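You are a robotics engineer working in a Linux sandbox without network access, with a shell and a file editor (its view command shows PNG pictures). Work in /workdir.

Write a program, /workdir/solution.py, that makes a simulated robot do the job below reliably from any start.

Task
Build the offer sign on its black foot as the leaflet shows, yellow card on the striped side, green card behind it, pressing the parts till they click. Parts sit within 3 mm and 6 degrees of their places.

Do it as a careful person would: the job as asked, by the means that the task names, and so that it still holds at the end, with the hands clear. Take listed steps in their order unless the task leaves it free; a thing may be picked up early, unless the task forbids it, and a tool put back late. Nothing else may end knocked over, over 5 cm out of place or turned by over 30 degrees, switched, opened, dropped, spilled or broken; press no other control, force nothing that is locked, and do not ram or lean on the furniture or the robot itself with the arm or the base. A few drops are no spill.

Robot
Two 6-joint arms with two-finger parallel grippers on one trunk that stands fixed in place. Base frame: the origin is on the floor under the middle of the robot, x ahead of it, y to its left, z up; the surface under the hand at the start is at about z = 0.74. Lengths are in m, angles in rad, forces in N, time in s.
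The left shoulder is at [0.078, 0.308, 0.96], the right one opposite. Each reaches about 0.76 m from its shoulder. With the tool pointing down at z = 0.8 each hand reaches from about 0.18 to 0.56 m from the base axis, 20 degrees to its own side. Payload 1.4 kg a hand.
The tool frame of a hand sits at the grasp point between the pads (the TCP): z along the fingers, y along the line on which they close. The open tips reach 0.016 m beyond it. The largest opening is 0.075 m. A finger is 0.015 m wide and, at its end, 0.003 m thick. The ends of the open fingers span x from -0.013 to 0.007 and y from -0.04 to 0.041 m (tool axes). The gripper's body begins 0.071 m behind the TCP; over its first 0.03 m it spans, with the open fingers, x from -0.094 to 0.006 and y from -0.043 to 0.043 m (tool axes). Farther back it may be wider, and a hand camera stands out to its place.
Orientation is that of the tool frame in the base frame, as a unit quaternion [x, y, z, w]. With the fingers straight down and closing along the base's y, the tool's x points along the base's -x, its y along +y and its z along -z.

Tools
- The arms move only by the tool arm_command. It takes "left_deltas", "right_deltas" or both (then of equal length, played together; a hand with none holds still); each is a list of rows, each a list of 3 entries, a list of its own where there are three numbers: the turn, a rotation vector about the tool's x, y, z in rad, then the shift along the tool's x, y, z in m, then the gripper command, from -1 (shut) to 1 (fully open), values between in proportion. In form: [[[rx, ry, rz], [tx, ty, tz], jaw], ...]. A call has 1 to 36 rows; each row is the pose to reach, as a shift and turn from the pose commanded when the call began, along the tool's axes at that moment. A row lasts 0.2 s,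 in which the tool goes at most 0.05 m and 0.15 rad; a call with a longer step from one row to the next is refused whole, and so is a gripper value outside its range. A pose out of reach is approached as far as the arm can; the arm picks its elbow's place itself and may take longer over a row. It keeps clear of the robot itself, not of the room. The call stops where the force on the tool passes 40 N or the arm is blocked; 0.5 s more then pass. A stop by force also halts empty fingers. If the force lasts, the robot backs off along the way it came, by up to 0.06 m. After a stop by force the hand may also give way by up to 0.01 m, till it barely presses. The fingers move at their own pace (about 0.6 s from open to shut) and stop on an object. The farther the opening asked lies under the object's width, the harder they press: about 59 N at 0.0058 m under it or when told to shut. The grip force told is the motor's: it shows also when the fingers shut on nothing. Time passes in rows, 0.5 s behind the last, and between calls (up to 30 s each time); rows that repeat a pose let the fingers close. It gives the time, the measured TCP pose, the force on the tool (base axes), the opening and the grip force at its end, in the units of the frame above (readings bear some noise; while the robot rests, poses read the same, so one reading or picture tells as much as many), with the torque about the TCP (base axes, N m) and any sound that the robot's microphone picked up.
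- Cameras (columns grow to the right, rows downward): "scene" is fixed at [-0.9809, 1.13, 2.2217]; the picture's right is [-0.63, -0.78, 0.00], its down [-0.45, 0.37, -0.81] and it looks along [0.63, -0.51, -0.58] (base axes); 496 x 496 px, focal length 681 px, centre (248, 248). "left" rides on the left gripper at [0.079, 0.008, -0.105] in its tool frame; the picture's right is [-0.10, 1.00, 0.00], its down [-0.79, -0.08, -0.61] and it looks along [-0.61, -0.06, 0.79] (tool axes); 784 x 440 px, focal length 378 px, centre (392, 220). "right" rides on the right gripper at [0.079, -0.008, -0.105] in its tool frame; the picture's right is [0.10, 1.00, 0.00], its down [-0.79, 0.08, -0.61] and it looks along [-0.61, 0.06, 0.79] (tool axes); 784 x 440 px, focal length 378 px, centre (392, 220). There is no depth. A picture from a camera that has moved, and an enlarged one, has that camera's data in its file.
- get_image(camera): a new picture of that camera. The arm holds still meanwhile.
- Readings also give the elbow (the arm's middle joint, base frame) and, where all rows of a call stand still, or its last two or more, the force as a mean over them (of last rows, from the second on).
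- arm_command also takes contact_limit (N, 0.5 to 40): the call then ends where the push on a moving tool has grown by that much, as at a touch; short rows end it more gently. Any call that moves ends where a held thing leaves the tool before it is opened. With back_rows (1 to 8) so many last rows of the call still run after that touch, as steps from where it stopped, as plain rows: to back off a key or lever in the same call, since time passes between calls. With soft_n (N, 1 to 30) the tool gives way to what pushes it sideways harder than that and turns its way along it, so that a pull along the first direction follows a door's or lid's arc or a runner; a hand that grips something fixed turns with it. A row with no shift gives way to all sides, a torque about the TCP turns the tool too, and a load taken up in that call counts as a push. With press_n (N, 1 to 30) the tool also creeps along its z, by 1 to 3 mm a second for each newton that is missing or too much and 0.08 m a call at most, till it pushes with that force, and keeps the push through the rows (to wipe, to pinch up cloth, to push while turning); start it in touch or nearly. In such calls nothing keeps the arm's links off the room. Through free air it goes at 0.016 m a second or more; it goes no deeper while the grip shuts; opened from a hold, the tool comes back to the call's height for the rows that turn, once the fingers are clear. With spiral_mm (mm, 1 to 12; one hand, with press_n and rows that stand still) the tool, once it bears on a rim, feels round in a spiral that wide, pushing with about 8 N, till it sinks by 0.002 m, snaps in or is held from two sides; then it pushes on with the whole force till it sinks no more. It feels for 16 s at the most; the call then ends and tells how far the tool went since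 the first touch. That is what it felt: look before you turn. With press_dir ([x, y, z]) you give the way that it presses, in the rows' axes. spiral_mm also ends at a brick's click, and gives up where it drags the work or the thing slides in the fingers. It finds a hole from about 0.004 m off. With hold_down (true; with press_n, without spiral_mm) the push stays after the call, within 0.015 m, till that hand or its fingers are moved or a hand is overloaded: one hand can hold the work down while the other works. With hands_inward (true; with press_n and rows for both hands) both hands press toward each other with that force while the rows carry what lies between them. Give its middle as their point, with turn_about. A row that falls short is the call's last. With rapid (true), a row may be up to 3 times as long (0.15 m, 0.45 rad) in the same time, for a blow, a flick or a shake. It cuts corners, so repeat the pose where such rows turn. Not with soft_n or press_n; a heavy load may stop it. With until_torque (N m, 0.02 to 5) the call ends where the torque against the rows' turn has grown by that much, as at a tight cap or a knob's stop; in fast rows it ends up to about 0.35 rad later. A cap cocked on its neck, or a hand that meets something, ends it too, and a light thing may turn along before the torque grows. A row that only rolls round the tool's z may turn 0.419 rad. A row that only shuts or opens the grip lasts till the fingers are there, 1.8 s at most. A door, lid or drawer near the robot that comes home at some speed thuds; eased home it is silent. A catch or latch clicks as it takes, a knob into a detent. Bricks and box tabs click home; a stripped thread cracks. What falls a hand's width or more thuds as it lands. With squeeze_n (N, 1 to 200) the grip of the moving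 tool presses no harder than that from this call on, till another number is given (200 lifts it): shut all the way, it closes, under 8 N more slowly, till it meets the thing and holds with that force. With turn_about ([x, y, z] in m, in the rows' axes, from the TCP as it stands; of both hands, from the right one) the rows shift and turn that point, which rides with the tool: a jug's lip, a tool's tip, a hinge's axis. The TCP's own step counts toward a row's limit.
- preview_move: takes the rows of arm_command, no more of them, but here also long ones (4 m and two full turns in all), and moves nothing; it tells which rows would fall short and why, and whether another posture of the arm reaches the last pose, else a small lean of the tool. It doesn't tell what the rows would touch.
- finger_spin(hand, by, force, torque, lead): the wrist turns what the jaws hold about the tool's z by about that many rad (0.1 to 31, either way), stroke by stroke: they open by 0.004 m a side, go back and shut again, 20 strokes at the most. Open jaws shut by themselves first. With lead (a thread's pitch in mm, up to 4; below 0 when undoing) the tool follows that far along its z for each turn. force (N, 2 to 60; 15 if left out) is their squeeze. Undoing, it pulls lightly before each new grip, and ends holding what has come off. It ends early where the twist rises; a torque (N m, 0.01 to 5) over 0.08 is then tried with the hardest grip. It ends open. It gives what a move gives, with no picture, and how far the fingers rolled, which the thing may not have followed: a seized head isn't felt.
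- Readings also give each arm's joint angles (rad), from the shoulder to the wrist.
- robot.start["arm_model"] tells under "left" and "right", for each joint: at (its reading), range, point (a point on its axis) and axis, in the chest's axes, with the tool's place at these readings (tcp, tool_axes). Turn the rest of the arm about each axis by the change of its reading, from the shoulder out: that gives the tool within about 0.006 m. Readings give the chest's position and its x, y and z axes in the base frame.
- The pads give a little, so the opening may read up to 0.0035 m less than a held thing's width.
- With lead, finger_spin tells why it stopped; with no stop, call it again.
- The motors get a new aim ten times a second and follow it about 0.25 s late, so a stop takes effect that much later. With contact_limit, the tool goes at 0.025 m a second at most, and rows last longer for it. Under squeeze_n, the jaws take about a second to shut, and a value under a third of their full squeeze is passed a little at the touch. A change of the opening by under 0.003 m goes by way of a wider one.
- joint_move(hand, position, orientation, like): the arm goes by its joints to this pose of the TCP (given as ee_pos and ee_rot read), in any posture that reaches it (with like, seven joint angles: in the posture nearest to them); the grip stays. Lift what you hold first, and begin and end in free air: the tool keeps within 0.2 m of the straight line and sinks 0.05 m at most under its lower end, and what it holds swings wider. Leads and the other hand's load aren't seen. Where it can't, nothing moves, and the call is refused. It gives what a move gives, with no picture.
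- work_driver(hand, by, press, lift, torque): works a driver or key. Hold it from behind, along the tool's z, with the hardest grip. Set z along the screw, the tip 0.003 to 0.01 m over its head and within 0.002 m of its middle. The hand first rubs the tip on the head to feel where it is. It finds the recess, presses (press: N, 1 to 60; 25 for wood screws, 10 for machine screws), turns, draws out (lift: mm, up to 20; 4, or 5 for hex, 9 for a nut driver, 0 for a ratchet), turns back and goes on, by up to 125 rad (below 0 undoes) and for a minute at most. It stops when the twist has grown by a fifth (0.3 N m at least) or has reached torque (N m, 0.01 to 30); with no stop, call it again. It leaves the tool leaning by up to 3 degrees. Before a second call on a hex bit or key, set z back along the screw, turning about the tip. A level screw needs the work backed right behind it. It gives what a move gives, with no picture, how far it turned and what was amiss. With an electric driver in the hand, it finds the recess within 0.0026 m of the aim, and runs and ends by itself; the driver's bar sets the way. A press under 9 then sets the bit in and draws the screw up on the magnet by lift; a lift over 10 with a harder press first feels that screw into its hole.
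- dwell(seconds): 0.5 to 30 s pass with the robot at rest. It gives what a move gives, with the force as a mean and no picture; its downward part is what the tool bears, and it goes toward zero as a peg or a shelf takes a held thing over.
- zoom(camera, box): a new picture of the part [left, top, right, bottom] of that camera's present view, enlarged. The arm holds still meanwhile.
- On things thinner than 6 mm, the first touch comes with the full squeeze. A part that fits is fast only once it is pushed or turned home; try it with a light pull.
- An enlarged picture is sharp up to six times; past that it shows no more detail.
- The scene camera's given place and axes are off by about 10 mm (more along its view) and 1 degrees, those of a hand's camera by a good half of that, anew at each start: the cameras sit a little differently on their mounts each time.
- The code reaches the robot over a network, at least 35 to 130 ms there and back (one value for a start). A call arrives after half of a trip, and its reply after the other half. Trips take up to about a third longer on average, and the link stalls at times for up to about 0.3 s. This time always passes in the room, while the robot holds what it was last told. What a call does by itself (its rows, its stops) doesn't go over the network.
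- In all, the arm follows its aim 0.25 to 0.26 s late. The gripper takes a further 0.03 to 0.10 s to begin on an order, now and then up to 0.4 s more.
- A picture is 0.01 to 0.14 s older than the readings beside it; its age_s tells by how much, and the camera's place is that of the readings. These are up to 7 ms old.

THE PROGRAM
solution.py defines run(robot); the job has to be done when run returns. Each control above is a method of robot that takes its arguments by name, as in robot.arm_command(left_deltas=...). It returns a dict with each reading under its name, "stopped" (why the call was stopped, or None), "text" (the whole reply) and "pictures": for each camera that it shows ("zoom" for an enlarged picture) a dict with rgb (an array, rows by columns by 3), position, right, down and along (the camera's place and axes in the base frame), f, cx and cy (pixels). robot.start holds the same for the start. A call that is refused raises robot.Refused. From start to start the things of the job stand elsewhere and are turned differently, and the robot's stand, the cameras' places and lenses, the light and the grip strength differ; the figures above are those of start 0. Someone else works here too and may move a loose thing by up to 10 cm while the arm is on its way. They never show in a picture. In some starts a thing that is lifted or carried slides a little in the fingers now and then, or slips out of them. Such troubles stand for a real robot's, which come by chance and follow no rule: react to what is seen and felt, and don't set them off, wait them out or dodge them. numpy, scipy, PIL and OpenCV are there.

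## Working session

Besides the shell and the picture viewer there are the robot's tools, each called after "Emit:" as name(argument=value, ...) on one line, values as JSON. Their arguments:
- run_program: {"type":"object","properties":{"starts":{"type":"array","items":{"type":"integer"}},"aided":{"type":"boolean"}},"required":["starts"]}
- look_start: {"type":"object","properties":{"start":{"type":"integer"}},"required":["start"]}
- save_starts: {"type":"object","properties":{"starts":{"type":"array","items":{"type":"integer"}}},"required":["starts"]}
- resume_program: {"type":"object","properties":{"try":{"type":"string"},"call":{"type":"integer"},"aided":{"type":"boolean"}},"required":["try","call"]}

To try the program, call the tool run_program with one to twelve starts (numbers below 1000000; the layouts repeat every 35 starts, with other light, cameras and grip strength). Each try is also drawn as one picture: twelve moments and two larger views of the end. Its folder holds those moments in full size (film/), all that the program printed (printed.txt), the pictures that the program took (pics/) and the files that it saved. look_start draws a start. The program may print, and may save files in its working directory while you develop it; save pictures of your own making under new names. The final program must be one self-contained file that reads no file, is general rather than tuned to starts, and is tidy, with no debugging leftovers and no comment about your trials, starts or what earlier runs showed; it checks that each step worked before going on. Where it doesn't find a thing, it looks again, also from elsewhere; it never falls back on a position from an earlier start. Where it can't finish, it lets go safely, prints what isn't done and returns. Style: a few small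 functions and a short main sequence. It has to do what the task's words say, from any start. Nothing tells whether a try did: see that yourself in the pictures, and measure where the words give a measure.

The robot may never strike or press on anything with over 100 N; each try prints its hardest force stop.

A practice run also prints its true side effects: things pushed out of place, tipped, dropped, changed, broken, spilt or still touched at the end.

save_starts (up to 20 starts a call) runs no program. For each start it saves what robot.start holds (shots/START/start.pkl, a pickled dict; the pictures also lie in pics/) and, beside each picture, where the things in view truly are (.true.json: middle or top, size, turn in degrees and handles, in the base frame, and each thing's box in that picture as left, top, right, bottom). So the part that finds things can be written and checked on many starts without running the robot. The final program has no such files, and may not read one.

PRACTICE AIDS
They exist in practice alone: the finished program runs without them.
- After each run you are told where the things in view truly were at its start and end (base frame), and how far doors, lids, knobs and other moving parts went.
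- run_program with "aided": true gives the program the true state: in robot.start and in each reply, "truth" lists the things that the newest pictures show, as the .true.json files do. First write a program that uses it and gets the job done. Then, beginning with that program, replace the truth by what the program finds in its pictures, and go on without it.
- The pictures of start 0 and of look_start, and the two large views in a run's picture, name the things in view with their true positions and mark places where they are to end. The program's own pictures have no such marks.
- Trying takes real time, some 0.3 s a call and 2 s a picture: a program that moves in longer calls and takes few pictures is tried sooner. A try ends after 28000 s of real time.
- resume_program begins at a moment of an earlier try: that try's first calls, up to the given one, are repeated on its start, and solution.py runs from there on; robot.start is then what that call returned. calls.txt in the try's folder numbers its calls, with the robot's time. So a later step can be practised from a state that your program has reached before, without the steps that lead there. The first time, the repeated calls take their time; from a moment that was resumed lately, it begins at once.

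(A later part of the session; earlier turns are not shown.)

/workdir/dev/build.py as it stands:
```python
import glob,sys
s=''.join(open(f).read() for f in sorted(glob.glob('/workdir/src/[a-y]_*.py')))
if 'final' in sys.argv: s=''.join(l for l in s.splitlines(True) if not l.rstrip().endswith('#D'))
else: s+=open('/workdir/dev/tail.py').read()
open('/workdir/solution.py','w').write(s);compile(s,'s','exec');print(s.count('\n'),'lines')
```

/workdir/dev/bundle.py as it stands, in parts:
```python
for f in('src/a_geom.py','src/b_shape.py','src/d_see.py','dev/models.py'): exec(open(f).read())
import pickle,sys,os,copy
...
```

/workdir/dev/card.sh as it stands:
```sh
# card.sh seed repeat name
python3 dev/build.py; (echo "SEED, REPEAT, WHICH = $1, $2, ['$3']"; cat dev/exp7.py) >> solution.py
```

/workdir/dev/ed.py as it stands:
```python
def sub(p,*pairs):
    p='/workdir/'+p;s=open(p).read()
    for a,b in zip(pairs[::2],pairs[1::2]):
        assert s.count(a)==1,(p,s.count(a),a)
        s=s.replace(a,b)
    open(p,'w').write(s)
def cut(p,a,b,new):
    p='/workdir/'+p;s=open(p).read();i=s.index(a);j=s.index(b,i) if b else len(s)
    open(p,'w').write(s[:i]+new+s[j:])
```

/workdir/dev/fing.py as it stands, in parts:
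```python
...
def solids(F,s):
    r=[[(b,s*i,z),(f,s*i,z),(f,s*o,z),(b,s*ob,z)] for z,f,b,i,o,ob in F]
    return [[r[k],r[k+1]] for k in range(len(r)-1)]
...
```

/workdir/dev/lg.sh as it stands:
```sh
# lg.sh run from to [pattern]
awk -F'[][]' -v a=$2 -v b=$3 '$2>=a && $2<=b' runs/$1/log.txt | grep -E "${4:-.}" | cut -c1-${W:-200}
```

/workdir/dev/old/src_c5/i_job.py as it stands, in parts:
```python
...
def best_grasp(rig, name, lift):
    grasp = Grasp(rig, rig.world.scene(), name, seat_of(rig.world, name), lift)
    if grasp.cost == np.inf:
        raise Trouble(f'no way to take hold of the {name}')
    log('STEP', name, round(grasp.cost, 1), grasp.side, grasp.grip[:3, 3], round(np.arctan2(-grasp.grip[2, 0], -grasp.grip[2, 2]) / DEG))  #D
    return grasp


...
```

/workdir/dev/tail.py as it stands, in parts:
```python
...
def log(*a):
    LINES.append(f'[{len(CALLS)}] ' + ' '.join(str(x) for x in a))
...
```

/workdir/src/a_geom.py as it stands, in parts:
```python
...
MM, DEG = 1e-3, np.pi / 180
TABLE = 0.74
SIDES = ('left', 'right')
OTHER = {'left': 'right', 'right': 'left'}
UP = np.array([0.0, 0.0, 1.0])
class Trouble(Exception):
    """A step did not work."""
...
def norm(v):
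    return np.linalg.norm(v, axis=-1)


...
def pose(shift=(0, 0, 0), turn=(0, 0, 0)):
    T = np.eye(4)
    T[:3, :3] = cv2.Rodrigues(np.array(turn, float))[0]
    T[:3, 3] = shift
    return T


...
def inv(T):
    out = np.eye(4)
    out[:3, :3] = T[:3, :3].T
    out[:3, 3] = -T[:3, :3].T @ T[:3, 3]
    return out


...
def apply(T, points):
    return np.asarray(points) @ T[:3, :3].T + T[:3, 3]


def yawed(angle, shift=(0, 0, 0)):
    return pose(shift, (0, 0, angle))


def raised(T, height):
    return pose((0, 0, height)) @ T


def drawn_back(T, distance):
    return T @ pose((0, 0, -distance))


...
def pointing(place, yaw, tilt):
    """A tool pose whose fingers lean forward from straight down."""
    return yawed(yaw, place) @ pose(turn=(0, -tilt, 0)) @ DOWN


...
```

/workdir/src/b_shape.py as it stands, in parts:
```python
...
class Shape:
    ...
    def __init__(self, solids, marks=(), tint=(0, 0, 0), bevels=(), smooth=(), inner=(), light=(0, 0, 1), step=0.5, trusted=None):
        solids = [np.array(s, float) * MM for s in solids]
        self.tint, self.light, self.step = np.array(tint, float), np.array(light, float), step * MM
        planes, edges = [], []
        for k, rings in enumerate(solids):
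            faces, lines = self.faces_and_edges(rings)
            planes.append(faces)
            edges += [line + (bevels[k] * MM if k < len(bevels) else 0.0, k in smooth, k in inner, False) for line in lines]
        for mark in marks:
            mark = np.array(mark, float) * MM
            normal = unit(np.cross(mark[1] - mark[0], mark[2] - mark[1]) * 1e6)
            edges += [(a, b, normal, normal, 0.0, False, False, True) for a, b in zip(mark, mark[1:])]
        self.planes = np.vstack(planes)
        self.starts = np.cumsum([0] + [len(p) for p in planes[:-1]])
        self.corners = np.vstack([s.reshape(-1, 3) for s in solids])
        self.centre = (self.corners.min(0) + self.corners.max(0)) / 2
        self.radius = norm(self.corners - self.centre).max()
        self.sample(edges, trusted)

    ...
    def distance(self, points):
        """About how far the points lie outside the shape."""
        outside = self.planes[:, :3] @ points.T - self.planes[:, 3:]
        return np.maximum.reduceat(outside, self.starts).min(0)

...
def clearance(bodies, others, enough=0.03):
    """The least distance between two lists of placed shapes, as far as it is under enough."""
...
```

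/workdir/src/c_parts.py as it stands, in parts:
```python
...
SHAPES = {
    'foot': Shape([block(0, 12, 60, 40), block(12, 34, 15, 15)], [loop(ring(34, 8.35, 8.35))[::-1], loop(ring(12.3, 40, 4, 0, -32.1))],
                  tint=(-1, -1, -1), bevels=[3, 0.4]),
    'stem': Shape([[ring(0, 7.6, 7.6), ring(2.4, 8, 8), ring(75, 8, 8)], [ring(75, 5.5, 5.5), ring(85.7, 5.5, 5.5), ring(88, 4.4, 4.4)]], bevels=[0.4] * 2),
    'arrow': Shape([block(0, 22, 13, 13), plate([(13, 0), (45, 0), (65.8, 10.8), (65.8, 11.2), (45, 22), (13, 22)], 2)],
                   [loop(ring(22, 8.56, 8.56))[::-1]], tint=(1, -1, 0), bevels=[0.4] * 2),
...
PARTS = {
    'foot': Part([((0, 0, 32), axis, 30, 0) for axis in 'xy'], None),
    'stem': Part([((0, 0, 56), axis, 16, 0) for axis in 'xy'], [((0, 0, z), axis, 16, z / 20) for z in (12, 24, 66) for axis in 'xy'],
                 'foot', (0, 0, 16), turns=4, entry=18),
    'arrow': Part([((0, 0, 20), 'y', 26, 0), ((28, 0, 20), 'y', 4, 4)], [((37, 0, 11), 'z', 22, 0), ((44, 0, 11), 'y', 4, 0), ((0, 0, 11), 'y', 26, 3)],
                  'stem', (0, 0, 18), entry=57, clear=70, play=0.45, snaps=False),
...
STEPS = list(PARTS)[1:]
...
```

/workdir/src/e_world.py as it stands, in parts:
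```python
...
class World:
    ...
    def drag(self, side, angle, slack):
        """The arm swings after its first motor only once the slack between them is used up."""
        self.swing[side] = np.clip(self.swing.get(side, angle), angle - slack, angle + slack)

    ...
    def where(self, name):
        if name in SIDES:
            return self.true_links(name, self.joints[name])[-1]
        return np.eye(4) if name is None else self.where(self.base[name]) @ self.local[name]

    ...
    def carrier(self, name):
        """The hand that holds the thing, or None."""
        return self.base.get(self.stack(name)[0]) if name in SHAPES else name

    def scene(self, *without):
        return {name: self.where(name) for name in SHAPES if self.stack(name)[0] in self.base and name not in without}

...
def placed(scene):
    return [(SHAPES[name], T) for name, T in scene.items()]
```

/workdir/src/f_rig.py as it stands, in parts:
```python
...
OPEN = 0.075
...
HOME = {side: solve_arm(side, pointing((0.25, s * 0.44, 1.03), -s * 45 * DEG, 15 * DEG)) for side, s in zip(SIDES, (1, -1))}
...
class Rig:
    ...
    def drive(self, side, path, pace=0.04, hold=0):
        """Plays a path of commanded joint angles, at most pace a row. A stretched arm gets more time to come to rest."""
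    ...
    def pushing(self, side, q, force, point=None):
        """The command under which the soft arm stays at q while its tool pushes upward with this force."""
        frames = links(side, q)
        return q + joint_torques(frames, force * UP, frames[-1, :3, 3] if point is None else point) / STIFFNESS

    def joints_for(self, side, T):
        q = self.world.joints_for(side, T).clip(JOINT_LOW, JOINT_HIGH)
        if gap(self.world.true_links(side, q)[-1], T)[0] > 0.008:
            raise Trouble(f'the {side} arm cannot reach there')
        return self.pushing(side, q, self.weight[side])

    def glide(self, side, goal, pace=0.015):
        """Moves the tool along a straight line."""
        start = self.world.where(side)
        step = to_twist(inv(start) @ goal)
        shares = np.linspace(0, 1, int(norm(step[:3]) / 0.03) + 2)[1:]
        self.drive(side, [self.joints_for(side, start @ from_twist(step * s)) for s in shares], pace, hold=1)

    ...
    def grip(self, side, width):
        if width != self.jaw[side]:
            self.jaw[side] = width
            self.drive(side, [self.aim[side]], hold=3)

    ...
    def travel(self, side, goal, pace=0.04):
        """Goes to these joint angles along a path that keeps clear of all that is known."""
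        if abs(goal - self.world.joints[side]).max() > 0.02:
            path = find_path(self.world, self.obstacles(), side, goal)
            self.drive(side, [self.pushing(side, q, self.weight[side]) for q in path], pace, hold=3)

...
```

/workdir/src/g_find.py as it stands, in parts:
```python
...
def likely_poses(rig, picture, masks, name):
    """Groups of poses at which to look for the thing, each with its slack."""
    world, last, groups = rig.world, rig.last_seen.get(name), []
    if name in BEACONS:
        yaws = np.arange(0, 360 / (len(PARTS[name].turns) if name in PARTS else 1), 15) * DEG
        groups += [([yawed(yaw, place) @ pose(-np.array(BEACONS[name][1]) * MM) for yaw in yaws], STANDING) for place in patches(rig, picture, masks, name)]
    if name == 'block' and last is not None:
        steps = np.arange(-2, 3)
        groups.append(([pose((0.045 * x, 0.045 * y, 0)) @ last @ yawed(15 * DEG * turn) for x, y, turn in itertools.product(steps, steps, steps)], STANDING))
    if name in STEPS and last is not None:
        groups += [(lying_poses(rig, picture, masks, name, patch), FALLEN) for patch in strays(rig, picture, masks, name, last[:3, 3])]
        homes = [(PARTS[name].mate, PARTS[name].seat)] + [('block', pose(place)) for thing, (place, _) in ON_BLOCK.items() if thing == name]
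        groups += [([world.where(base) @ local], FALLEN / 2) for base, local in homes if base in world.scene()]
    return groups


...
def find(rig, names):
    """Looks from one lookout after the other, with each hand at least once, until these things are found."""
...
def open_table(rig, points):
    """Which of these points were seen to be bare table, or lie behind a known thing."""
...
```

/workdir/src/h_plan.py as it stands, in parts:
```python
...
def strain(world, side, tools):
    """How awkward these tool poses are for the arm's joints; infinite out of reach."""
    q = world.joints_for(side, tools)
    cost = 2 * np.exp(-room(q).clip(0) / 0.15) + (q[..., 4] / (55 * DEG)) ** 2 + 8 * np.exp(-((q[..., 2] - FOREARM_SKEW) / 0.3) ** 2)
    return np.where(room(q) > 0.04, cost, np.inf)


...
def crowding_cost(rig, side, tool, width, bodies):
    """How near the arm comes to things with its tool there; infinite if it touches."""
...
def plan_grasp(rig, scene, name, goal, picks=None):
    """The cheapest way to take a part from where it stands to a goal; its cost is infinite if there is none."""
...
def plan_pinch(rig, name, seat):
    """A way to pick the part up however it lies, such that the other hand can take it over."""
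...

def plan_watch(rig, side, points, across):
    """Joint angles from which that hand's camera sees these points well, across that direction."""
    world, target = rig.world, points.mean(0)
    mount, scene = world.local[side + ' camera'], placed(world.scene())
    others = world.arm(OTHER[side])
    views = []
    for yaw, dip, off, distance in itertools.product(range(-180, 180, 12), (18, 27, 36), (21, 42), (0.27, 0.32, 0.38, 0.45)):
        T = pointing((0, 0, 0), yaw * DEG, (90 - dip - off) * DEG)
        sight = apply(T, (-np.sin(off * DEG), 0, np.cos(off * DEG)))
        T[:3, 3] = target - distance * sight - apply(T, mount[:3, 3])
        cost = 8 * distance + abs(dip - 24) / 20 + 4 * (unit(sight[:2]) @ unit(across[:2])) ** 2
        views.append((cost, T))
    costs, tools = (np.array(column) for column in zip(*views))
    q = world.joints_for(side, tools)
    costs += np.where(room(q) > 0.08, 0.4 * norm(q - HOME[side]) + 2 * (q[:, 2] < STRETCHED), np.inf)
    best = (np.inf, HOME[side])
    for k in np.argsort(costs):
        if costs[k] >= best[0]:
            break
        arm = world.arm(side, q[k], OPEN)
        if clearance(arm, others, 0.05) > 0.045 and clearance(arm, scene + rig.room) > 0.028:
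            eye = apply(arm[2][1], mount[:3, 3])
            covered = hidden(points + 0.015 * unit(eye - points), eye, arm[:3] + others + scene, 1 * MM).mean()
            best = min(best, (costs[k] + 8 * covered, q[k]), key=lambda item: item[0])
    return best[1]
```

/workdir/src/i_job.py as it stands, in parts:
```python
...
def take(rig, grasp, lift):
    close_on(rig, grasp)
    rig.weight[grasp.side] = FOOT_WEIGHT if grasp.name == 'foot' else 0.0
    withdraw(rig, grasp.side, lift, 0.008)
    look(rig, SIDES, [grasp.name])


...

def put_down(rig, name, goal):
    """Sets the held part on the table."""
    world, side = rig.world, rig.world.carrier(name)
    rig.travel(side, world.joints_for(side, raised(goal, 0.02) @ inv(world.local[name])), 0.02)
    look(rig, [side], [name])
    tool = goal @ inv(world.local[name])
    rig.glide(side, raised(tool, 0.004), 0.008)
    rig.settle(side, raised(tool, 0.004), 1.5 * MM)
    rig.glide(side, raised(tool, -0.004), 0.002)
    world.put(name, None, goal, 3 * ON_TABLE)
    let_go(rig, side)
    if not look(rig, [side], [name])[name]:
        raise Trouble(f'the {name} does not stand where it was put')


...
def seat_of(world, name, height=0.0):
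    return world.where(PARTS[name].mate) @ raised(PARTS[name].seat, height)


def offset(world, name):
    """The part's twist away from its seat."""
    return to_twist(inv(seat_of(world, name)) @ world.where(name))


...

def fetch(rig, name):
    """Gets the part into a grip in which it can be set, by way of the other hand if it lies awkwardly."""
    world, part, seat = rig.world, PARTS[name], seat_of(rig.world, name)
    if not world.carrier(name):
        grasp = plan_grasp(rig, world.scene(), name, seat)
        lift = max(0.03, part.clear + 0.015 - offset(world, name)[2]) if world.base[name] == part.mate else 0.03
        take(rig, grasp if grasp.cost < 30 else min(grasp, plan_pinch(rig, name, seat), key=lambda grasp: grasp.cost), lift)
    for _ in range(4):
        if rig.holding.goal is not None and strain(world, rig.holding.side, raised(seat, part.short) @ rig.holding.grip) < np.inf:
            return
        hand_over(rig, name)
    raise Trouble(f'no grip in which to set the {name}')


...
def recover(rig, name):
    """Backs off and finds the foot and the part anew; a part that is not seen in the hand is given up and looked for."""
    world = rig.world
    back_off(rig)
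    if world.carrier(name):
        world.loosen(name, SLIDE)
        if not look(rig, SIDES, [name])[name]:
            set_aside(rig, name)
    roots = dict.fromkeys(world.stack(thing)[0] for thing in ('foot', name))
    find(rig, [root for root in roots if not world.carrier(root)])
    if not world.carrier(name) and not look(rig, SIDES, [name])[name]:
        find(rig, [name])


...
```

View /workdir/dev/v.png

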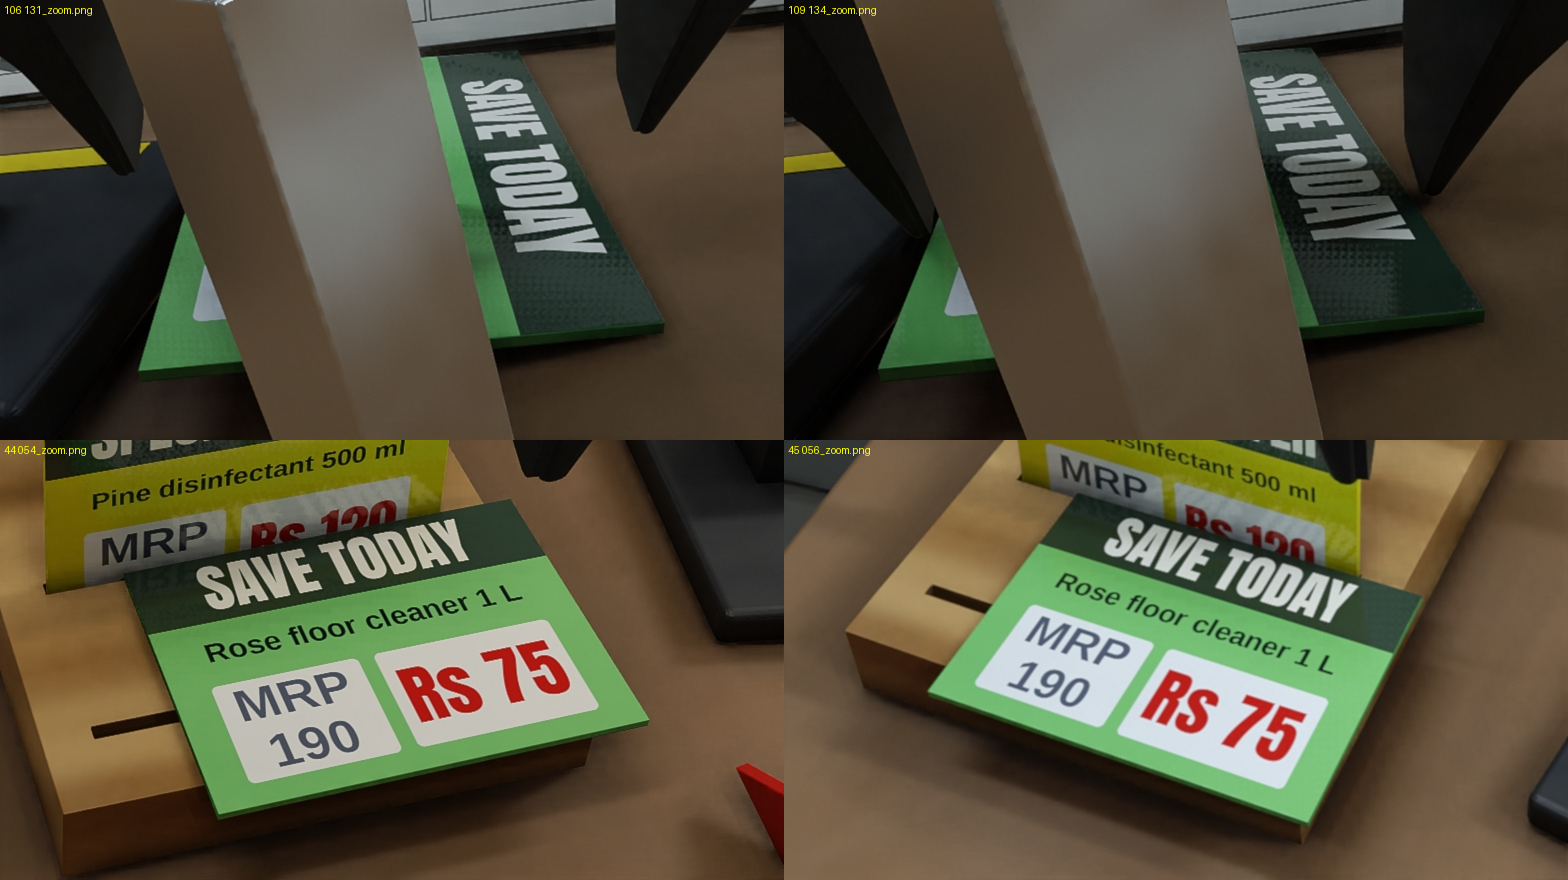

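```bash
cd /workdir && PYTHONPATH=dev:$PYTHONPATH python3 - <<'E'
from ed import *
sub('src/b_shape.py',"        self.radius = norm(","        self.core = solids[0].mean((0, 1))\n        self.radius = norm(")
sub('src/h_plan.py','def plan_watch(','''def plan_drag(rig, name):
    """A hand, and the ends of the stroke in which its shut fingertips drag the part clear of things and into easy reach."""
    world, shape, T = rig.world, SHAPES[name], rig.world.where(name)
    others, plumb = placed(world.scene(name)), apply(T, shape.core) + np.outer(np.linspace(0.05, 0, 100), UP)
    tip, grounded = plumb[np.argmax(shape.distance(apply(inv(T), plumb)) < 0)], raised(T, TABLE + 0.005 - apply(T, shape.corners)[:, 2].min())
    ways = []
    for angle, length in itertools.product(np.arange(24) * 15 * DEG, (0.04, 0.07, 0.1)):
        way = apply(yawed(angle), (length, 0, 0))
        if open_table(rig, ((apply(T, shape.corners) + 1.2 * way) * (1, 1, 0) + TABLE * UP)).all():
            squeeze = clearance([(shape, pose(way * share + 3 * MM * UP) @ T) for share in (0.3, 0.6, 1)], others, 0.0)
            ways.append((8 * np.exp(-clearance([(shape, pose(way) @ grounded)], others) / 0.02) - 8000 * squeeze + 30 * norm((tip + way)[:2] - (0.36, 0)), way))
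    best = (np.inf, None, None)
    for (cost, way), side, yaw, tilt in itertools.product(sorted(ways, key=lambda item: item[0])[:6], SIDES, range(-90, 91, 30), (0, 20, 40)):
        stroke = np.array([drawn_back(pointing(tip + way * share, yaw * DEG, tilt * DEG), 0.016) for share in (0, 0.5, 1)])
        if (cost := cost + strain(world, side, stroke).sum()) < best[0]:
            best = min(best, (cost + sum(crowding_cost(rig, side, tool, 0.0, others) for tool in stroke), side, stroke), key=lambda item: item[0])
    log('NOTE drag', best[:2], best[1] and best[2][:, :3, 3].round(3).tolist())  #D
    if best[1] is None:
        raise Trouble(f'no way to get at the {name}')
    return best[1:]


def plan_watch(''')
sub('src/i_job.py','def put_down(','''def drag(rig, name):
    """Drags a part that cannot be gripped where it lies, pressing lightly on it with the shut fingertips."""
    side, stroke = plan_drag(rig, name)
    rig.travel(OTHER[side], HOME[OTHER[side]])
    rig.grip(side, 0.0)
    rig.travel(side, rig.world.joints_for(side, raised(stroke[0], 0.03)))
    rig.glide(side, stroke[0], 0.004)
    rig.drive(side, [rig.pushing(side, rig.joints_for(side, tool), -5) for tool in stroke], 0.005)
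    rig.glide(side, raised(stroke[-1], 0.04), 0.01)
    rig.grip(side, OPEN)
    find(rig, [name])


def put_down(''')
cut('src/i_job.py','def fetch(','    for _ in range(4):\n        if rig.holding.goal','''def best_grasp(rig, name):
    seat = seat_of(rig.world, name)
    grasp = plan_grasp(rig, rig.world.scene(), name, seat)
    return grasp if grasp.cost < 30 else min(grasp, plan_pinch(rig, name, seat), key=lambda grasp: grasp.cost)


def fetch(rig, name):
    """Gets the part into a grip in which it can be set, by way of the other hand if it lies awkwardly."""
    world, part, seat = rig.world, PARTS[name], seat_of(rig.world, name)
    if not world.carrier(name):
        grasp = best_grasp(rig, name)
        if grasp.cost > (20 if world.where(name)[2, 2] < 0.8 else 100):
            drag(rig, name)
            grasp = best_grasp(rig, name)
        take(rig, grasp, max(0.03, part.clear + 0.015 - offset(world, name)[2]) if world.base[name] == part.mate else 0.03)
''')
sub('src/g_find.py',"    if name == 'block' and last is not None:","    if name not in STEPS and last is not None:")
sub('src/i_job.py','''    find(rig, [root for root in roots if not world.carrier(root)])''','''    find(rig, [root for root in reversed(roots) if not world.carrier(root)])''')
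E
grep -n "def spot" -A12 src/g_find.py | head -5; sh dev/card.sh 1 1 "green card"
```

```text
158:def spot(rig, picture, masks, name):
159-    """Tries the thing's likely poses in the picture, and the best of them again in enlarged ones."""
160-    world, side, shape, tried, checked = rig.world, picture.side, SHAPES[name], [], []
161-    fitting = functools.partial(has_hue, picture, masks, name)
162-    for starts, slack in likely_poses(rig, picture, masks, name):
1847 lines
```

```bash
cd /workdir && sed -i 's/for root in reversed(roots) if/for root in roots if/' src/i_job.py && sh dev/card.sh 1 1 "green card"
```

```text
1847 lines
```

Emit:
run_program(starts=[3,5,6,7,9])

```text
start 3: the program ran to its end; ended at 136 s after 84 calls; force stops 0; side effects: none; picture: runs/044_start3/film.png
truly, at the start (base frame, m): sign foot middle [0.471, -0.163, 0.757], turned -15.0 degrees; pointer arrow middle [0.345, -0.09, 0.751], turned 4.0 degrees; green offer card middle [0.43, 0.004, 0.782], turned -95.0 degrees; yellow offer card middle [0.474, 0.0, 0.782], turned -95.0 degrees; sign stem middle [0.344, -0.193, 0.784], turned -91.0 degrees; card frame middle [0.538, -0.006, 0.817], turned -95.0 degrees; top rail middle [0.514, -0.303, 0.75], turned 44.0 degrees; sale star middle [0.308, 0.053, 0.771], turned -124.0 degrees; parts block middle [0.488, -0.001, 0.758], turned -95.0 degrees; number two block middle [0.56, -0.494, 0.756], turned -85.0 degrees
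truly, at the end (base frame, m): sign foot middle [0.471, -0.163, 0.757], turned -15.0 degrees; pointer arrow middle [0.345, -0.09, 0.751], turned 4.0 degrees; green offer card middle [0.349, 0.056, 0.741], turned -108.0 degrees; yellow offer card middle [0.475, 0.0, 0.782], turned -95.0 degrees; sign stem middle [0.344, -0.193, 0.784], turned -91.0 degrees; card frame middle [0.538, -0.006, 0.817], turned -95.0 degrees; top rail middle [0.514, -0.303, 0.75], turned 44.0 degrees; sale star middle [0.274, 0.068, 0.746], turned -112.0 degrees; number two block middle [0.56, -0.494, 0.756], turned -85.0 degrees; number nine block middle [0.56, -0.557, 0.756], turned -94.0 degrees

start 5: the program ran to its end; ended at 395 s after 187 calls; force stops 1, the hardest at 40 N; side effects: none; picture: runs/044_start5/film.png
truly, at the start (base frame, m): sign foot middle [0.578, 0.019, 0.757], turned 4.0 degrees; pointer arrow middle [0.4, 0.118, 0.751], turned -150.0 degrees; green offer card middle [0.488, 0.21, 0.782], turned -86.0 degrees; yellow offer card middle [0.533, 0.213, 0.782], turned -86.0 degrees; sign stem middle [0.476, 0.032, 0.784], turned -106.0 degrees; card frame middle [0.597, 0.218, 0.817], turned -86.0 degrees; top rail middle [0.479, -0.156, 0.75], turned 170.0 degrees; sale star middle [0.691, 0.105, 0.771], turned 75.0 degrees; number two block middle [0.66, -0.294, 0.756], turned -85.0 degrees; parts block middle [0.547, 0.214, 0.758], turned -86.0 degrees
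truly, at the end (base frame, m): sign foot middle [0.578, 0.019, 0.757], turned 4.0 degrees; pointer arrow middle [0.4, 0.118, 0.751], turned -150.0 degrees; green offer card middle [0.443, 0.218, 0.755], turned -86.0 degrees; yellow offer card middle [0.534, 0.214, 0.782], turned -86.0 degrees; sign stem middle [0.476, 0.032, 0.784], turned -106.0 degrees; card frame middle [0.597, 0.218, 0.817], turned -86.0 degrees; top rail middle [0.479, -0.156, 0.75], turned 170.0 degrees; sale star middle [0.691, 0.105, 0.771], turned 75.0 degrees

start 6: the program ran to its end; ended at 458 s after 155 calls; force stops 0; side effects: none; picture: runs/044_start6/film.png
truly, at the start (base frame, m): sign foot middle [0.442, -0.158, 0.757], turned 116.0 degrees; pointer arrow middle [0.271, 0.026, 0.751], turned 95.0 degrees; green offer card middle [0.362, 0.02, 0.782], turned -97.0 degrees; yellow offer card middle [0.407, 0.015, 0.782], turned -97.0 degrees; sign stem middle [0.415, -0.311, 0.784], turned -117.0 degrees; card frame middle [0.47, 0.007, 0.817], turned -97.0 degrees; top rail middle [0.295, -0.241, 0.75], turned -77.0 degrees; sale star middle [0.563, -0.026, 0.771], turned -95.0 degrees; number two block middle [0.51, -0.494, 0.756], turned -85.0 degrees; number nine block middle [0.51, -0.557, 0.756], turned -94.0 degrees; parts block middle [0.42, 0.013, 0.758], turned -97.0 degrees
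truly, at the end (base frame, m): sign foot middle [0.442, -0.158, 0.757], turned 116.0 degrees; pointer arrow middle [0.271, 0.026, 0.751], turned 95.0 degrees; green offer card middle [0.492, -0.119, 0.749], turned 136.0 degrees; yellow offer card middle [0.404, 0.017, 0.782], turned -96.0 degrees; sign stem middle [0.415, -0.311, 0.784], turned -117.0 degrees; card frame middle [0.47, 0.009, 0.817], turned -96.0 degrees; top rail middle [0.295, -0.241, 0.75], turned -77.0 degrees; sale star middle [0.563, -0.026, 0.771], turned -95.0 degrees; number two block middle [0.51, -0.494, 0.756], turned -85.0 degrees; number nine block middle [0.51, -0.557, 0.756], turned -94.0 degrees; number seven block middle [0.51, -0.62, 0.756], turned -99.0 degrees; number three block middle [0.582, -0.494, 0.756], turned -91.0 degrees; number six block middle [0.582, -0.557, 0.756], turned -94.0 degrees

start 7: the program ran to its end; ended at 405 s after 162 calls; force stops 0; side effects: none; picture: runs/044_start7/film.png
truly, at the start (base frame, m): sign foot middle [0.435, -0.054, 0.757], turned -88.0 degrees; pointer arrow middle [0.273, 0.034, 0.751], turned -127.0 degrees; green offer card middle [0.42, 0.118, 0.782], turned -100.0 degrees; yellow offer card middle [0.465, 0.111, 0.782], turned -100.0 degrees; sign stem middle [0.361, -0.061, 0.784], turned -68.0 degrees; card frame middle [0.527, 0.1, 0.817], turned -100.0 degrees; top rail middle [0.43, -0.201, 0.75], turned 122.0 degrees; sale star middle [0.323, 0.178, 0.771], turned -168.0 degrees; number two block middle [0.51, -0.394, 0.756], turned -85.0 degrees; parts block middle [0.478, 0.108, 0.758], turned -100.0 degrees; number nine block middle [0.51, -0.457, 0.756], turned -94.0 degrees;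 offer sign leaflet middle [0.707, -0.036, 0.873], turned -82.0 degrees; number six block middle [0.582, -0.457, 0.756], turned -94.0 degrees; number seven block middle [0.51, -0.52, 0.756], turned -99.0 degrees
truly, at the end (base frame, m): sign foot middle [0.435, -0.054, 0.757], turned -88.0 degrees; pointer arrow middle [0.273, 0.034, 0.751], turned -127.0 degrees; green offer card middle [0.423, 0.119, 0.782], turned -100.0 degrees; yellow offer card middle [0.468, 0.11, 0.782], turned -100.0 degrees; sign stem middle [0.361, -0.061, 0.784], turned -68.0 degrees; card frame middle [0.53, 0.1, 0.817], turned -100.0 degrees; top rail middle [0.43, -0.201, 0.75], turned 122.0 degrees; sale star middle [0.323, 0.178, 0.771], turned -168.0 degrees; number nine block middle [0.51, -0.457, 0.756], turned -94.0 degrees; number two block middle [0.51, -0.394, 0.756], turned -85.0 degrees; number seven block middle [0.51, -0.52, 0.756], turned -99.0 degrees; number six block middle [0.582, -0.457, 0.756], turned -94.0 degrees; number three block middle [0.582, -0.394, 0.756], turned -91.0 degrees; number one block middle [0.582, -0.52, 0.756], turned -83.0 degrees

start 9: the program ran to its end; ended at 315 s after 154 calls; force stops 0; side effects: none; picture: runs/044_start9/film.png
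truly, at the start (base frame, m): sign foot middle [0.48, -0.087, 0.757], turned -108.0 degrees; pointer arrow middle [0.249, -0.016, 0.751], turned 115.0 degrees; green offer card middle [0.393, 0.075, 0.782], turned -92.0 degrees; yellow offer card middle [0.438, 0.074, 0.782], turned -92.0 degrees; sign stem middle [0.397, -0.264, 0.784], turned -62.0 degrees; card frame middle [0.502, 0.072, 0.817], turned -92.0 degrees; top rail middle [0.273, -0.178, 0.75], turned 20.0 degrees; sale star middle [0.469, -0.244, 0.771], turned 72.0 degrees; number two block middle [0.51, -0.444, 0.756], turned -85.0 degrees; number nine block middle [0.51, -0.507, 0.756], turned -94.0 degrees; number six block middle [0.582, -0.507, 0.756], turned -94.0 degrees; number seven block middle [0.51, -0.57, 0.756], turned -99.0 degrees; offer sign leaflet middle [0.71, -0.17, 0.873], turned -94.0 degrees; number eight block middle [0.654, -0.444, 0.756], turned -91.0 degrees; number one block middle [0.582, -0.57, 0.756], turned -83.0 degrees; parts block middle [0.452, 0.073, 0.758], turned -92.0 degrees
truly, at the end (base frame, m): sign foot middle [0.48, -0.087, 0.757], turned -108.0 degrees; pointer arrow middle [0.249, -0.016, 0.751], turned 115.0 degrees; green offer card middle [0.388, -0.09, 0.748], turned -147.0 degrees; yellow offer card middle [0.573, 0.07, 0.741], turned -70.0 degrees; sign stem middle [0.397, -0.264, 0.784], turned -62.0 degrees; card frame middle [0.488, 0.14, 0.817], turned -106.0 degrees; top rail middle [0.273, -0.178, 0.75], turned 20.0 degrees; sale star middle [0.469, -0.244, 0.771], turned 72.0 degrees; number two block middle [0.51, -0.444, 0.756], turned -85.0 degrees; number nine block middle [0.51, -0.507, 0.756], turned -94.0 degrees; number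 seven block middle [0.51, -0.57, 0.756], turned -99.0 degrees; number three block middle [0.582, -0.444, 0.756], turned -91.0 degrees; number six block middle [0.582, -0.507, 0.756], turned -94.0 degrees; parts block middle [0.44, 0.154, 0.758], turned -106.0 degrees
```

```bash
cd /workdir && python3 dev/sum.py 5 | cut -c1-260 | grep -v -E "thud|card dropped"
```

```text
044_start3 
   <16 NOTE first green card> | green@16 1.6r30 
   <33 NOTE drop green card [ 0.436 -0.013  0.837]> 
   <46 NOTE found [ 0.456 -0.017  0.791] up [-0.029  0.675  0.737]> | green@46 12.8r60 
   <59 NOTE meeting 6.5 [0.331 0.158 1.084]> | green@61 2.3l65 
   <78 NOTE GOT green card> | 84 calls cpu 36
044_start5 
   <20 NOTE first green card> | green@20 5.4l55 
   <36 NOTE drop green card [0.477 0.214 0.88 ]> 
   <48 NOTE found [0.487 0.229 0.764] up [ 0.003 -1.     0.002]> 
   <48 NOTE drag (np.float64(17.560512620526392), 'left') [[0.487, 0.229, 0.781], [0.452, 0.229, 0.781], [0.417, 0.229, 0.781]]> | green@60 15.5l-180 ~green@63 
   <67 stopped in row 4 (left hand): the force on the tool passed its limit at 40 N (the readings are from after the stop); the commanded pose is now th> 
   <67 TROUBLE green card the left arm was stopped: stopped in row 4 (left hand): the force on the tool passed its limit at 40 N (the rea> 
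   <68 None ['stops so far: 1, the hardest at 40 N']> 
   <69 None ['stops so far: 1, the hardest at 40 N']> 
   <74 None ['stops so far: 1, the hardest at 40 N']> ~green@77 
   <77 NOTE found [0.427 0.226 0.76 ] up [-0.089  0.895  0.437]> | green@77 17.2l-117 
   <78 None ['stops so far: 1, the hardest at 40 N']> 
   <79 None ['stops so far: 1, the hardest at 40 N']> 
   <81 None ['stops so far: 1, the hardest at 40 N']> 
   <83 None ['stops so far: 1, the hardest at 40 N']> 
   <84 None ['stops so far: 1, the hardest at 40 N']> 
   <85 None ['stops so far: 1, the hardest at 40 N']> 
   <86 None ['stops so far: 1, the hardest at 40 N']> 
   <87 None ['stops so far: 1, the hardest at 40 N']> 
   <88 None ['stops so far: 1, the hardest at 40 N']> 
   <89 None ['stops so far: 1, the hardest at 40 N']> 
   <90 TROUBLE green card the left arm is up against something> 
   <91 None ['stops so far: 1, the hardest at 40 N']> 
   <92 None ['stops so far: 1, the hardest at 40 N']> 
   <97 None ['stops so far: 1, the hardest at 40 N']> ~green@100 
   <100 NOTE found [0.426 0.218 0.763] up [ 0.028 -0.912  0.409]> | green@100 17.7l33 
   <101 None ['stops so far: 1, the hardest at 40 N']> 
   <102 None ['stops so far: 1, the hardest at 40 N']> ~green@103 
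   <104 None ['stops so far: 1, the hardest at 40 N']> 
   <106 None ['stops so far: 1, the hardest at 40 N']> 
   <107 None ['stops so far: 1, the hardest at 40 N']> 
   <108 None ['stops so far: 1, the hardest at 40 N']> 
   <109 None ['stops so far: 1, the hardest at 40 N']> 
   <110 None ['stops so far: 1, the hardest at 40 N']> 
   <111 None ['stops so far: 1, the hardest at 40 N']> 
   <112 None ['stops so far: 1, the hardest at 40 N']> 
   <113 None ['stops so far: 1, the hardest at 40 N']> 
   <113 TROUBLE green card the left arm is up against something> 
   <114 None ['stops so far: 1, the hardest at 40 N']> 
   <115 None ['stops so far: 1, the hardest at 40 N']> 
   <120 None ['stops so far: 1, the hardest at 40 N']> 
   <123 NOTE found [0.429 0.216 0.76 ] up [-0.022  0.91   0.415]> 
   <123 NOTE drag (np.float64(10.13483626759487), 'left') [[0.429, 0.216, 0.777], [0.412, 0.226, 0.777], [0.394, 0.236, 0.777]]> 
   <124 None ['stops so far: 1, the hardest at 40 N']> 
   <125 None ['stops so far: 1, the hardest at 40 N']> 
   <126 None ['stops so far: 1, the hardest at 40 N']> 
   <127 None ['stops so far: 1, the hardest at 40 N']> 
   <128 None ['stops so far: 1, the hardest at 40 N']> 
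   <129 None ['stops so far: 1, the hardest at 40 N']> 
   <130 None ['stops so far: 1, the hardest at 40 N']> 
   <131 None ['stops so far: 1, the hardest at 40 N']> 
   <134 None ['stops so far: 1, the hardest at 40 N']> | green@135 17.5l-137 
   <136 None ['stops so far: 1, the hardest at 40 N']> 
   <137 None ['stops so far: 1, the hardest at 40 N']> 
   <139 None ['stops so far: 1, the hardest at 40 N']> 
   <141 None ['stops so far: 1, the hardest at 40 N']> 
   <142 None ['stops so far: 1, the hardest at 40 N']> 
   <143 None ['stops so far: 1, the hardest at 40 N']> 
   <144 None ['stops so far: 1, the hardest at 40 N']> 
   <144 TROUBLE green card the left arm is up against something> 
   <145 None ['stops so far: 1, the hardest at 40 N']> 
   <146 None ['stops so far: 1, the hardest at 40 N']> 
   <151 None ['stops so far: 1, the hardest at 40 N']> 
   <154 NOTE found [0.428 0.218 0.759] up [-0.018  0.915  0.403]> | green@154 18.1l-170 
   <155 None ['stops so far: 1, the hardest at 40 N']> 
   <156 None ['stops so far: 1, the hardest at 40 N']> 
   <158 None ['stops so far: 1, the hardest at 40 N']> 
   <160 None ['stops so far: 1, the hardest at 40 N']> 
   <161 None ['stops so far: 1, the hardest at 40 N']> 
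   <162 None ['stops so far: 1, the hardest at 40 N']> 
   <163 None ['stops so far: 1, the hardest at 40 N']> 
   <164 None ['stops so far: 1, the hardest at 40 N']> 
   <165 None ['stops so far: 1, the hardest at 40 N']> 
   <166 None ['stops so far: 1, the hardest at 40 N']> 
   <166 TROUBLE green card the left arm is up against something> 
   <167 None ['stops so far: 1, the hardest at 40 N']> 
   <168 None ['stops so far: 1, the hardest at 40 N']> 
   <173 None ['stops so far: 1, the hardest at 40 N']> 
   <176 NOTE found [0.427 0.216 0.76 ] up [-0.021  0.916  0.401]> | green@176 19.4l-147 
   <177 None ['stops so far: 1, the hardest at 40 N']> 
   <178 None ['stops so far: 1, the hardest at 40 N']> 
   <180 None ['stops so far: 1, the hardest at 40 N']> 
   <182 None ['stops so far: 1, the hardest at 40 N']> 
   <183 None ['stops so far: 1, the hardest at 40 N']> 
   <184 None ['stops so far: 1, the hardest at 40 N']> 
   <185 None ['stops so far: 1, the hardest at 40 N']> 
   <185 TROUBLE green card the left arm is up against something> 
   <185 NOTE GAVE UP green card the left arm is up against something> 
   <186 None ['stops so far: 1, the hardest at 40 N']> 
   <187 None ['stops so far: 1, the hardest at 40 N']> | 187 calls cpu 155
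044_start6 
   <16 NOTE first green card> | green@16 4.2l50 
   <33 NOTE drop green card [ 0.407 -0.039  0.874]> 
   <46 NOTE found [ 0.475 -0.117  0.754] up [-0.028  0.942  0.334]> 
   <46 NOTE drag (np.float64(12.349729680221165), 'right') [[0.469, -0.117, 0.77], [0.503, -0.126, 0.77], [0.537, -0.135, 0.77]]> 
   <58 TROUBLE green card no way to take hold of the green card> 
   <65 NOTE found [ 0.484 -0.119  0.75 ] up [ 0.067 -0.984  0.165]> 
   <65 NOTE drag (np.float64(12.018010505862684), 'right') [[0.478, -0.119, 0.766], [0.498, -0.124, 0.766], [0.517, -0.129, 0.766]]> 
   <77 TROUBLE green card no way to take hold of the green card> 
   <84 NOTE found [ 0.487 -0.12   0.75 ] up [-0.064  0.985  0.162]> 
   <84 NOTE drag (np.float64(12.135327831562703), 'right') [[0.482, -0.12, 0.766], [0.501, -0.125, 0.766], [0.52, -0.13, 0.766]]> 
   <96 TROUBLE green card no way to take hold of the green card> 
   <103 NOTE found [ 0.49  -0.12   0.749] up [-0.062  0.985  0.158]> 
   <103 NOTE drag (np.float64(12.080082409372078), 'right') [[0.484, -0.12, 0.766], [0.504, -0.126, 0.766], [0.523, -0.131, 0.766]]> 
   <115 TROUBLE green card no way to take hold of the green card> 
   <122 NOTE found [ 0.491 -0.121  0.75 ] up [-0.061  0.986  0.156]> 
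   <122 NOTE drag (np.float64(12.039542283699252), 'right') [[0.482, -0.126, 0.763], [0.516, -0.135, 0.763], [0.55, -0.144, 0.763]]> 
   <134 TROUBLE green card no way to take hold of the green card> 
   <141 NOTE found [ 0.491 -0.121  0.749] up [-0.062  0.986  0.156]> 
   <141 NOTE drag (np.float64(12.061968176586328), 'right') [[0.486, -0.121, 0.765], [0.505, -0.126, 0.765], [0.524, -0.132, 0.765]]> 
   <153 TROUBLE green card no way to take hold of the green card> 
   <153 NOTE GAVE UP green card no way to take hold of the green card> | 155 calls cpu 246
044_start7 
   <16 NOTE first green card> | green@16 2.5r35 
   <32 NOTE drop green card [0.408 0.125 0.777]> 
   <44 NOTE found [0.425 0.114 0.802] up [-0.044  0.686  0.726]> | green@44 13.3l-170 
   <48 TROUBLE green card the green card is not where it was> 
   <58 NOTE found [0.433 0.124 0.79 ] up [ 0.015 -0.686  0.727]> 
   <58 NOTE drag (np.float64(6.2593549997442155), 'left') [[0.433, 0.124, 0.807], [0.397, 0.089, 0.807], [0.362, 0.054, 0.807]]> | green@72 12.5l-107 ~green@75 
   <77 TROUBLE green card the green card is not where it was> 
   <88 NOTE found [0.433 0.124 0.789] up [ 0.016 -0.69   0.724]> 
   <88 NOTE drag (np.float64(6.331060112646301), 'left') [[0.433, 0.124, 0.806], [0.398, 0.089, 0.806], [0.362, 0.054, 0.806]]> 
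   <101 TROUBLE green card no way to take hold of the green card> 
   <108 NOTE found [0.432 0.125 0.79 ] up [ 0.015 -0.685  0.728]> 
   <108 NOTE drag (np.float64(6.2582683002416255), 'left') [[0.432, 0.125, 0.807], [0.397, 0.089, 0.807], [0.362, 0.054, 0.807]]> 
   <121 TROUBLE green card no way to take hold of the green card> 
   <127 NOTE found [0.426 0.115 0.801] up [ 0.043  0.687 -0.725]> | green@127 14.5l-127 ~green@131 
   <131 TROUBLE green card the green card is not where it was> 
   <139 NOTE found [0.433 0.124 0.789] up [ 0.017 -0.688  0.725]> 
   <139 NOTE drag (np.float64(6.3175661531588805), 'left') [[0.433, 0.124, 0.806], [0.398, 0.089, 0.806], [0.363, 0.054, 0.806]]> | green@152 15.0l170 
   <160 TROUBLE green card the left arm is up against something> 
   <160 NOTE GAVE UP green card the left arm is up against something> | 162 calls cpu 168
044_start9 
   <17 NOTE first green card> | green@17 2.3r35 ~green@21 
   <36 NOTE drop green card [0.411 0.053 0.842]> 
   <50 NOTE found [0.431 0.048 0.795] up [ 0.002 -0.564  0.826]> | green@50 11.8l-60 
   <64 NOTE meeting 4.9 [0.567 0.059 1.078]> | green@67 1.0r35 
   <73 TROUBLE green card the green card is not where it was> 
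   <81 NOTE found [0.288 0.126 0.971] up [-0.945  0.038  0.326]> 
   <81 NOTE meeting 4.1 [0.433 0.17  1.062]> | green@84 0.9r35 ~green@91 
   <91 TROUBLE green card the green card is not where it was> 
   <97 NOTE found [0.413 0.146 1.059] up [-0.545  0.8    0.249]> 
   <97 NOTE meeting 3.7 [0.44  0.082 1.01 ]> | green@100 1.0r35 ~green@104 
   <107 TROUBLE green card the green card is not where it was> 
   <115 NOTE found [0.294 0.123 0.953] up [-0.961  0.055  0.272]> 
   <115 NOTE meeting 4.0 [0.453 0.074 1.078]> | green@118 1.0r35 ~green@120 ~green@122 
   <122 TROUBLE green card the green card is not where it was> 
   <128 NOTE found [0.409 0.041 1.094] up [-0.14   0.889  0.435]> 
   <128 NOTE meeting 3.7 [0.468 0.022 0.94 ]> ~green@131 | green@131 1.0r35 ~green@135 
   <148 NOTE GOT green card> | 154 calls cpu 99
```

```bash
cd /workdir && sed -i "s/elif t.startswith('TEXT') and \"\['heard: snap'\]\" not in t:/elif t.startswith('TEXT') and not re.fullmatch(r\"TEXT None \\\\[('heard: snap'|'heard: thud'|'stops so far[^']*'|, )*\\\\]\",t):/" dev/sum.py && python3 dev/sum.py runs/044_start5 | wc -l; W=150 sh dev/lg.sh 044_start7 34 48 'patch|close|green' | grep -v hue; W=150 sh dev/lg.sh 044_start5 58 68 'pinch|fit . f.... green|settle|gripped|STEP'; python3 dev/replay.py runs/044_start7 43 44 >/dev/null; cp dev/v.png dev/v1.png; python3 dev/replay.py runs/044_start5 59 60 63 66; cat > dev/cat.py <<'E'
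from PIL import Image
import sys
I=[Image.open(f'/workdir/dev/{n}.png') for n in sys.argv[1:]];im=Image.new('RGB',(1568,sum(i.size[1] for i in I)));y=0
for i in I: im.paste(i,(0,y));y+=i.size[1]
im.save('/workdir/dev/v.png')
E
python3 dev/cat.py v1 v
```

```text
20
[34] TROUBLE green card dropped
[37]   patch foot 24 [ 0.399 -0.033  0.74 ] (np.float64(0.67), 0.9)
[37]   patch foot 24 [ 0.705 -0.171  0.74 ] None
[37]   patch foot 24 [0.396 0.018 0.74 ] (np.float64(0.67), 0.9)
[37]   patch foot 125 [ 0.34  -0.136  0.74 ] (np.float64(0.68), 0.91)
[38]   close foot 45 (np.float64(0.74), 0.91)
[38]   patch green card 40 [0.411 0.126 0.766] (np.float64(0.64), 0.73)
[38]   patch green card 1 [0.523 0.11  0.787] None
[38]   patch green card 1 [0.411 0.127 0.746] (np.float64(0.48), 0.83)
[39]   close green card 40 (np.float64(0.61), 1.0)
[40]   close green card 1 (np.float64(0.32), 0.82)
[40]     fit r f1470 green card q0.61 sh1.00 n391 su1 e1.59
[44]     fit l f1654 green card q0.40 sh1.00 n459 su50 e1.60
[44]     fit r f1566 green card q0.61 sh1.00 n417 su1 e1.59
[44]     fit l f1654 green card q0.58 sh1.00 n462 su2 e1.60
[44]     fit r f1566 green card q0.35 sh1.00 n418 su50 e1.59
[44] STEP green card 13.3 left [-0.037  0.008  0.036] -170
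[47]     fit l f881 green card q0.36 sh0.46 n295 su9 e2.53
[47]     fit l f881 green card q0.55 sh0.34 n268 su4 e2.53
[48]     fit r f2177 green card q0.51 sh0.75 n202 su18 e1.72
[48]     fit r f2177 green card q0.57 sh0.72 n207 su3 e1.72
[48] TROUBLE green card the green card is not where it was
[58]     fit r f1846 green card q0.68 sh0.90 n428 su0 e1.61
[60]   pinch left 10 18 9.1 15.5
[60] STEP green card 15.5 left [0.038 0.01  0.036] -180
[64]     settle [-2.34 -0.56 -0.3 ] 0.34
[65]     settle [ 0.98 -0.34  0.92] 0.34
```

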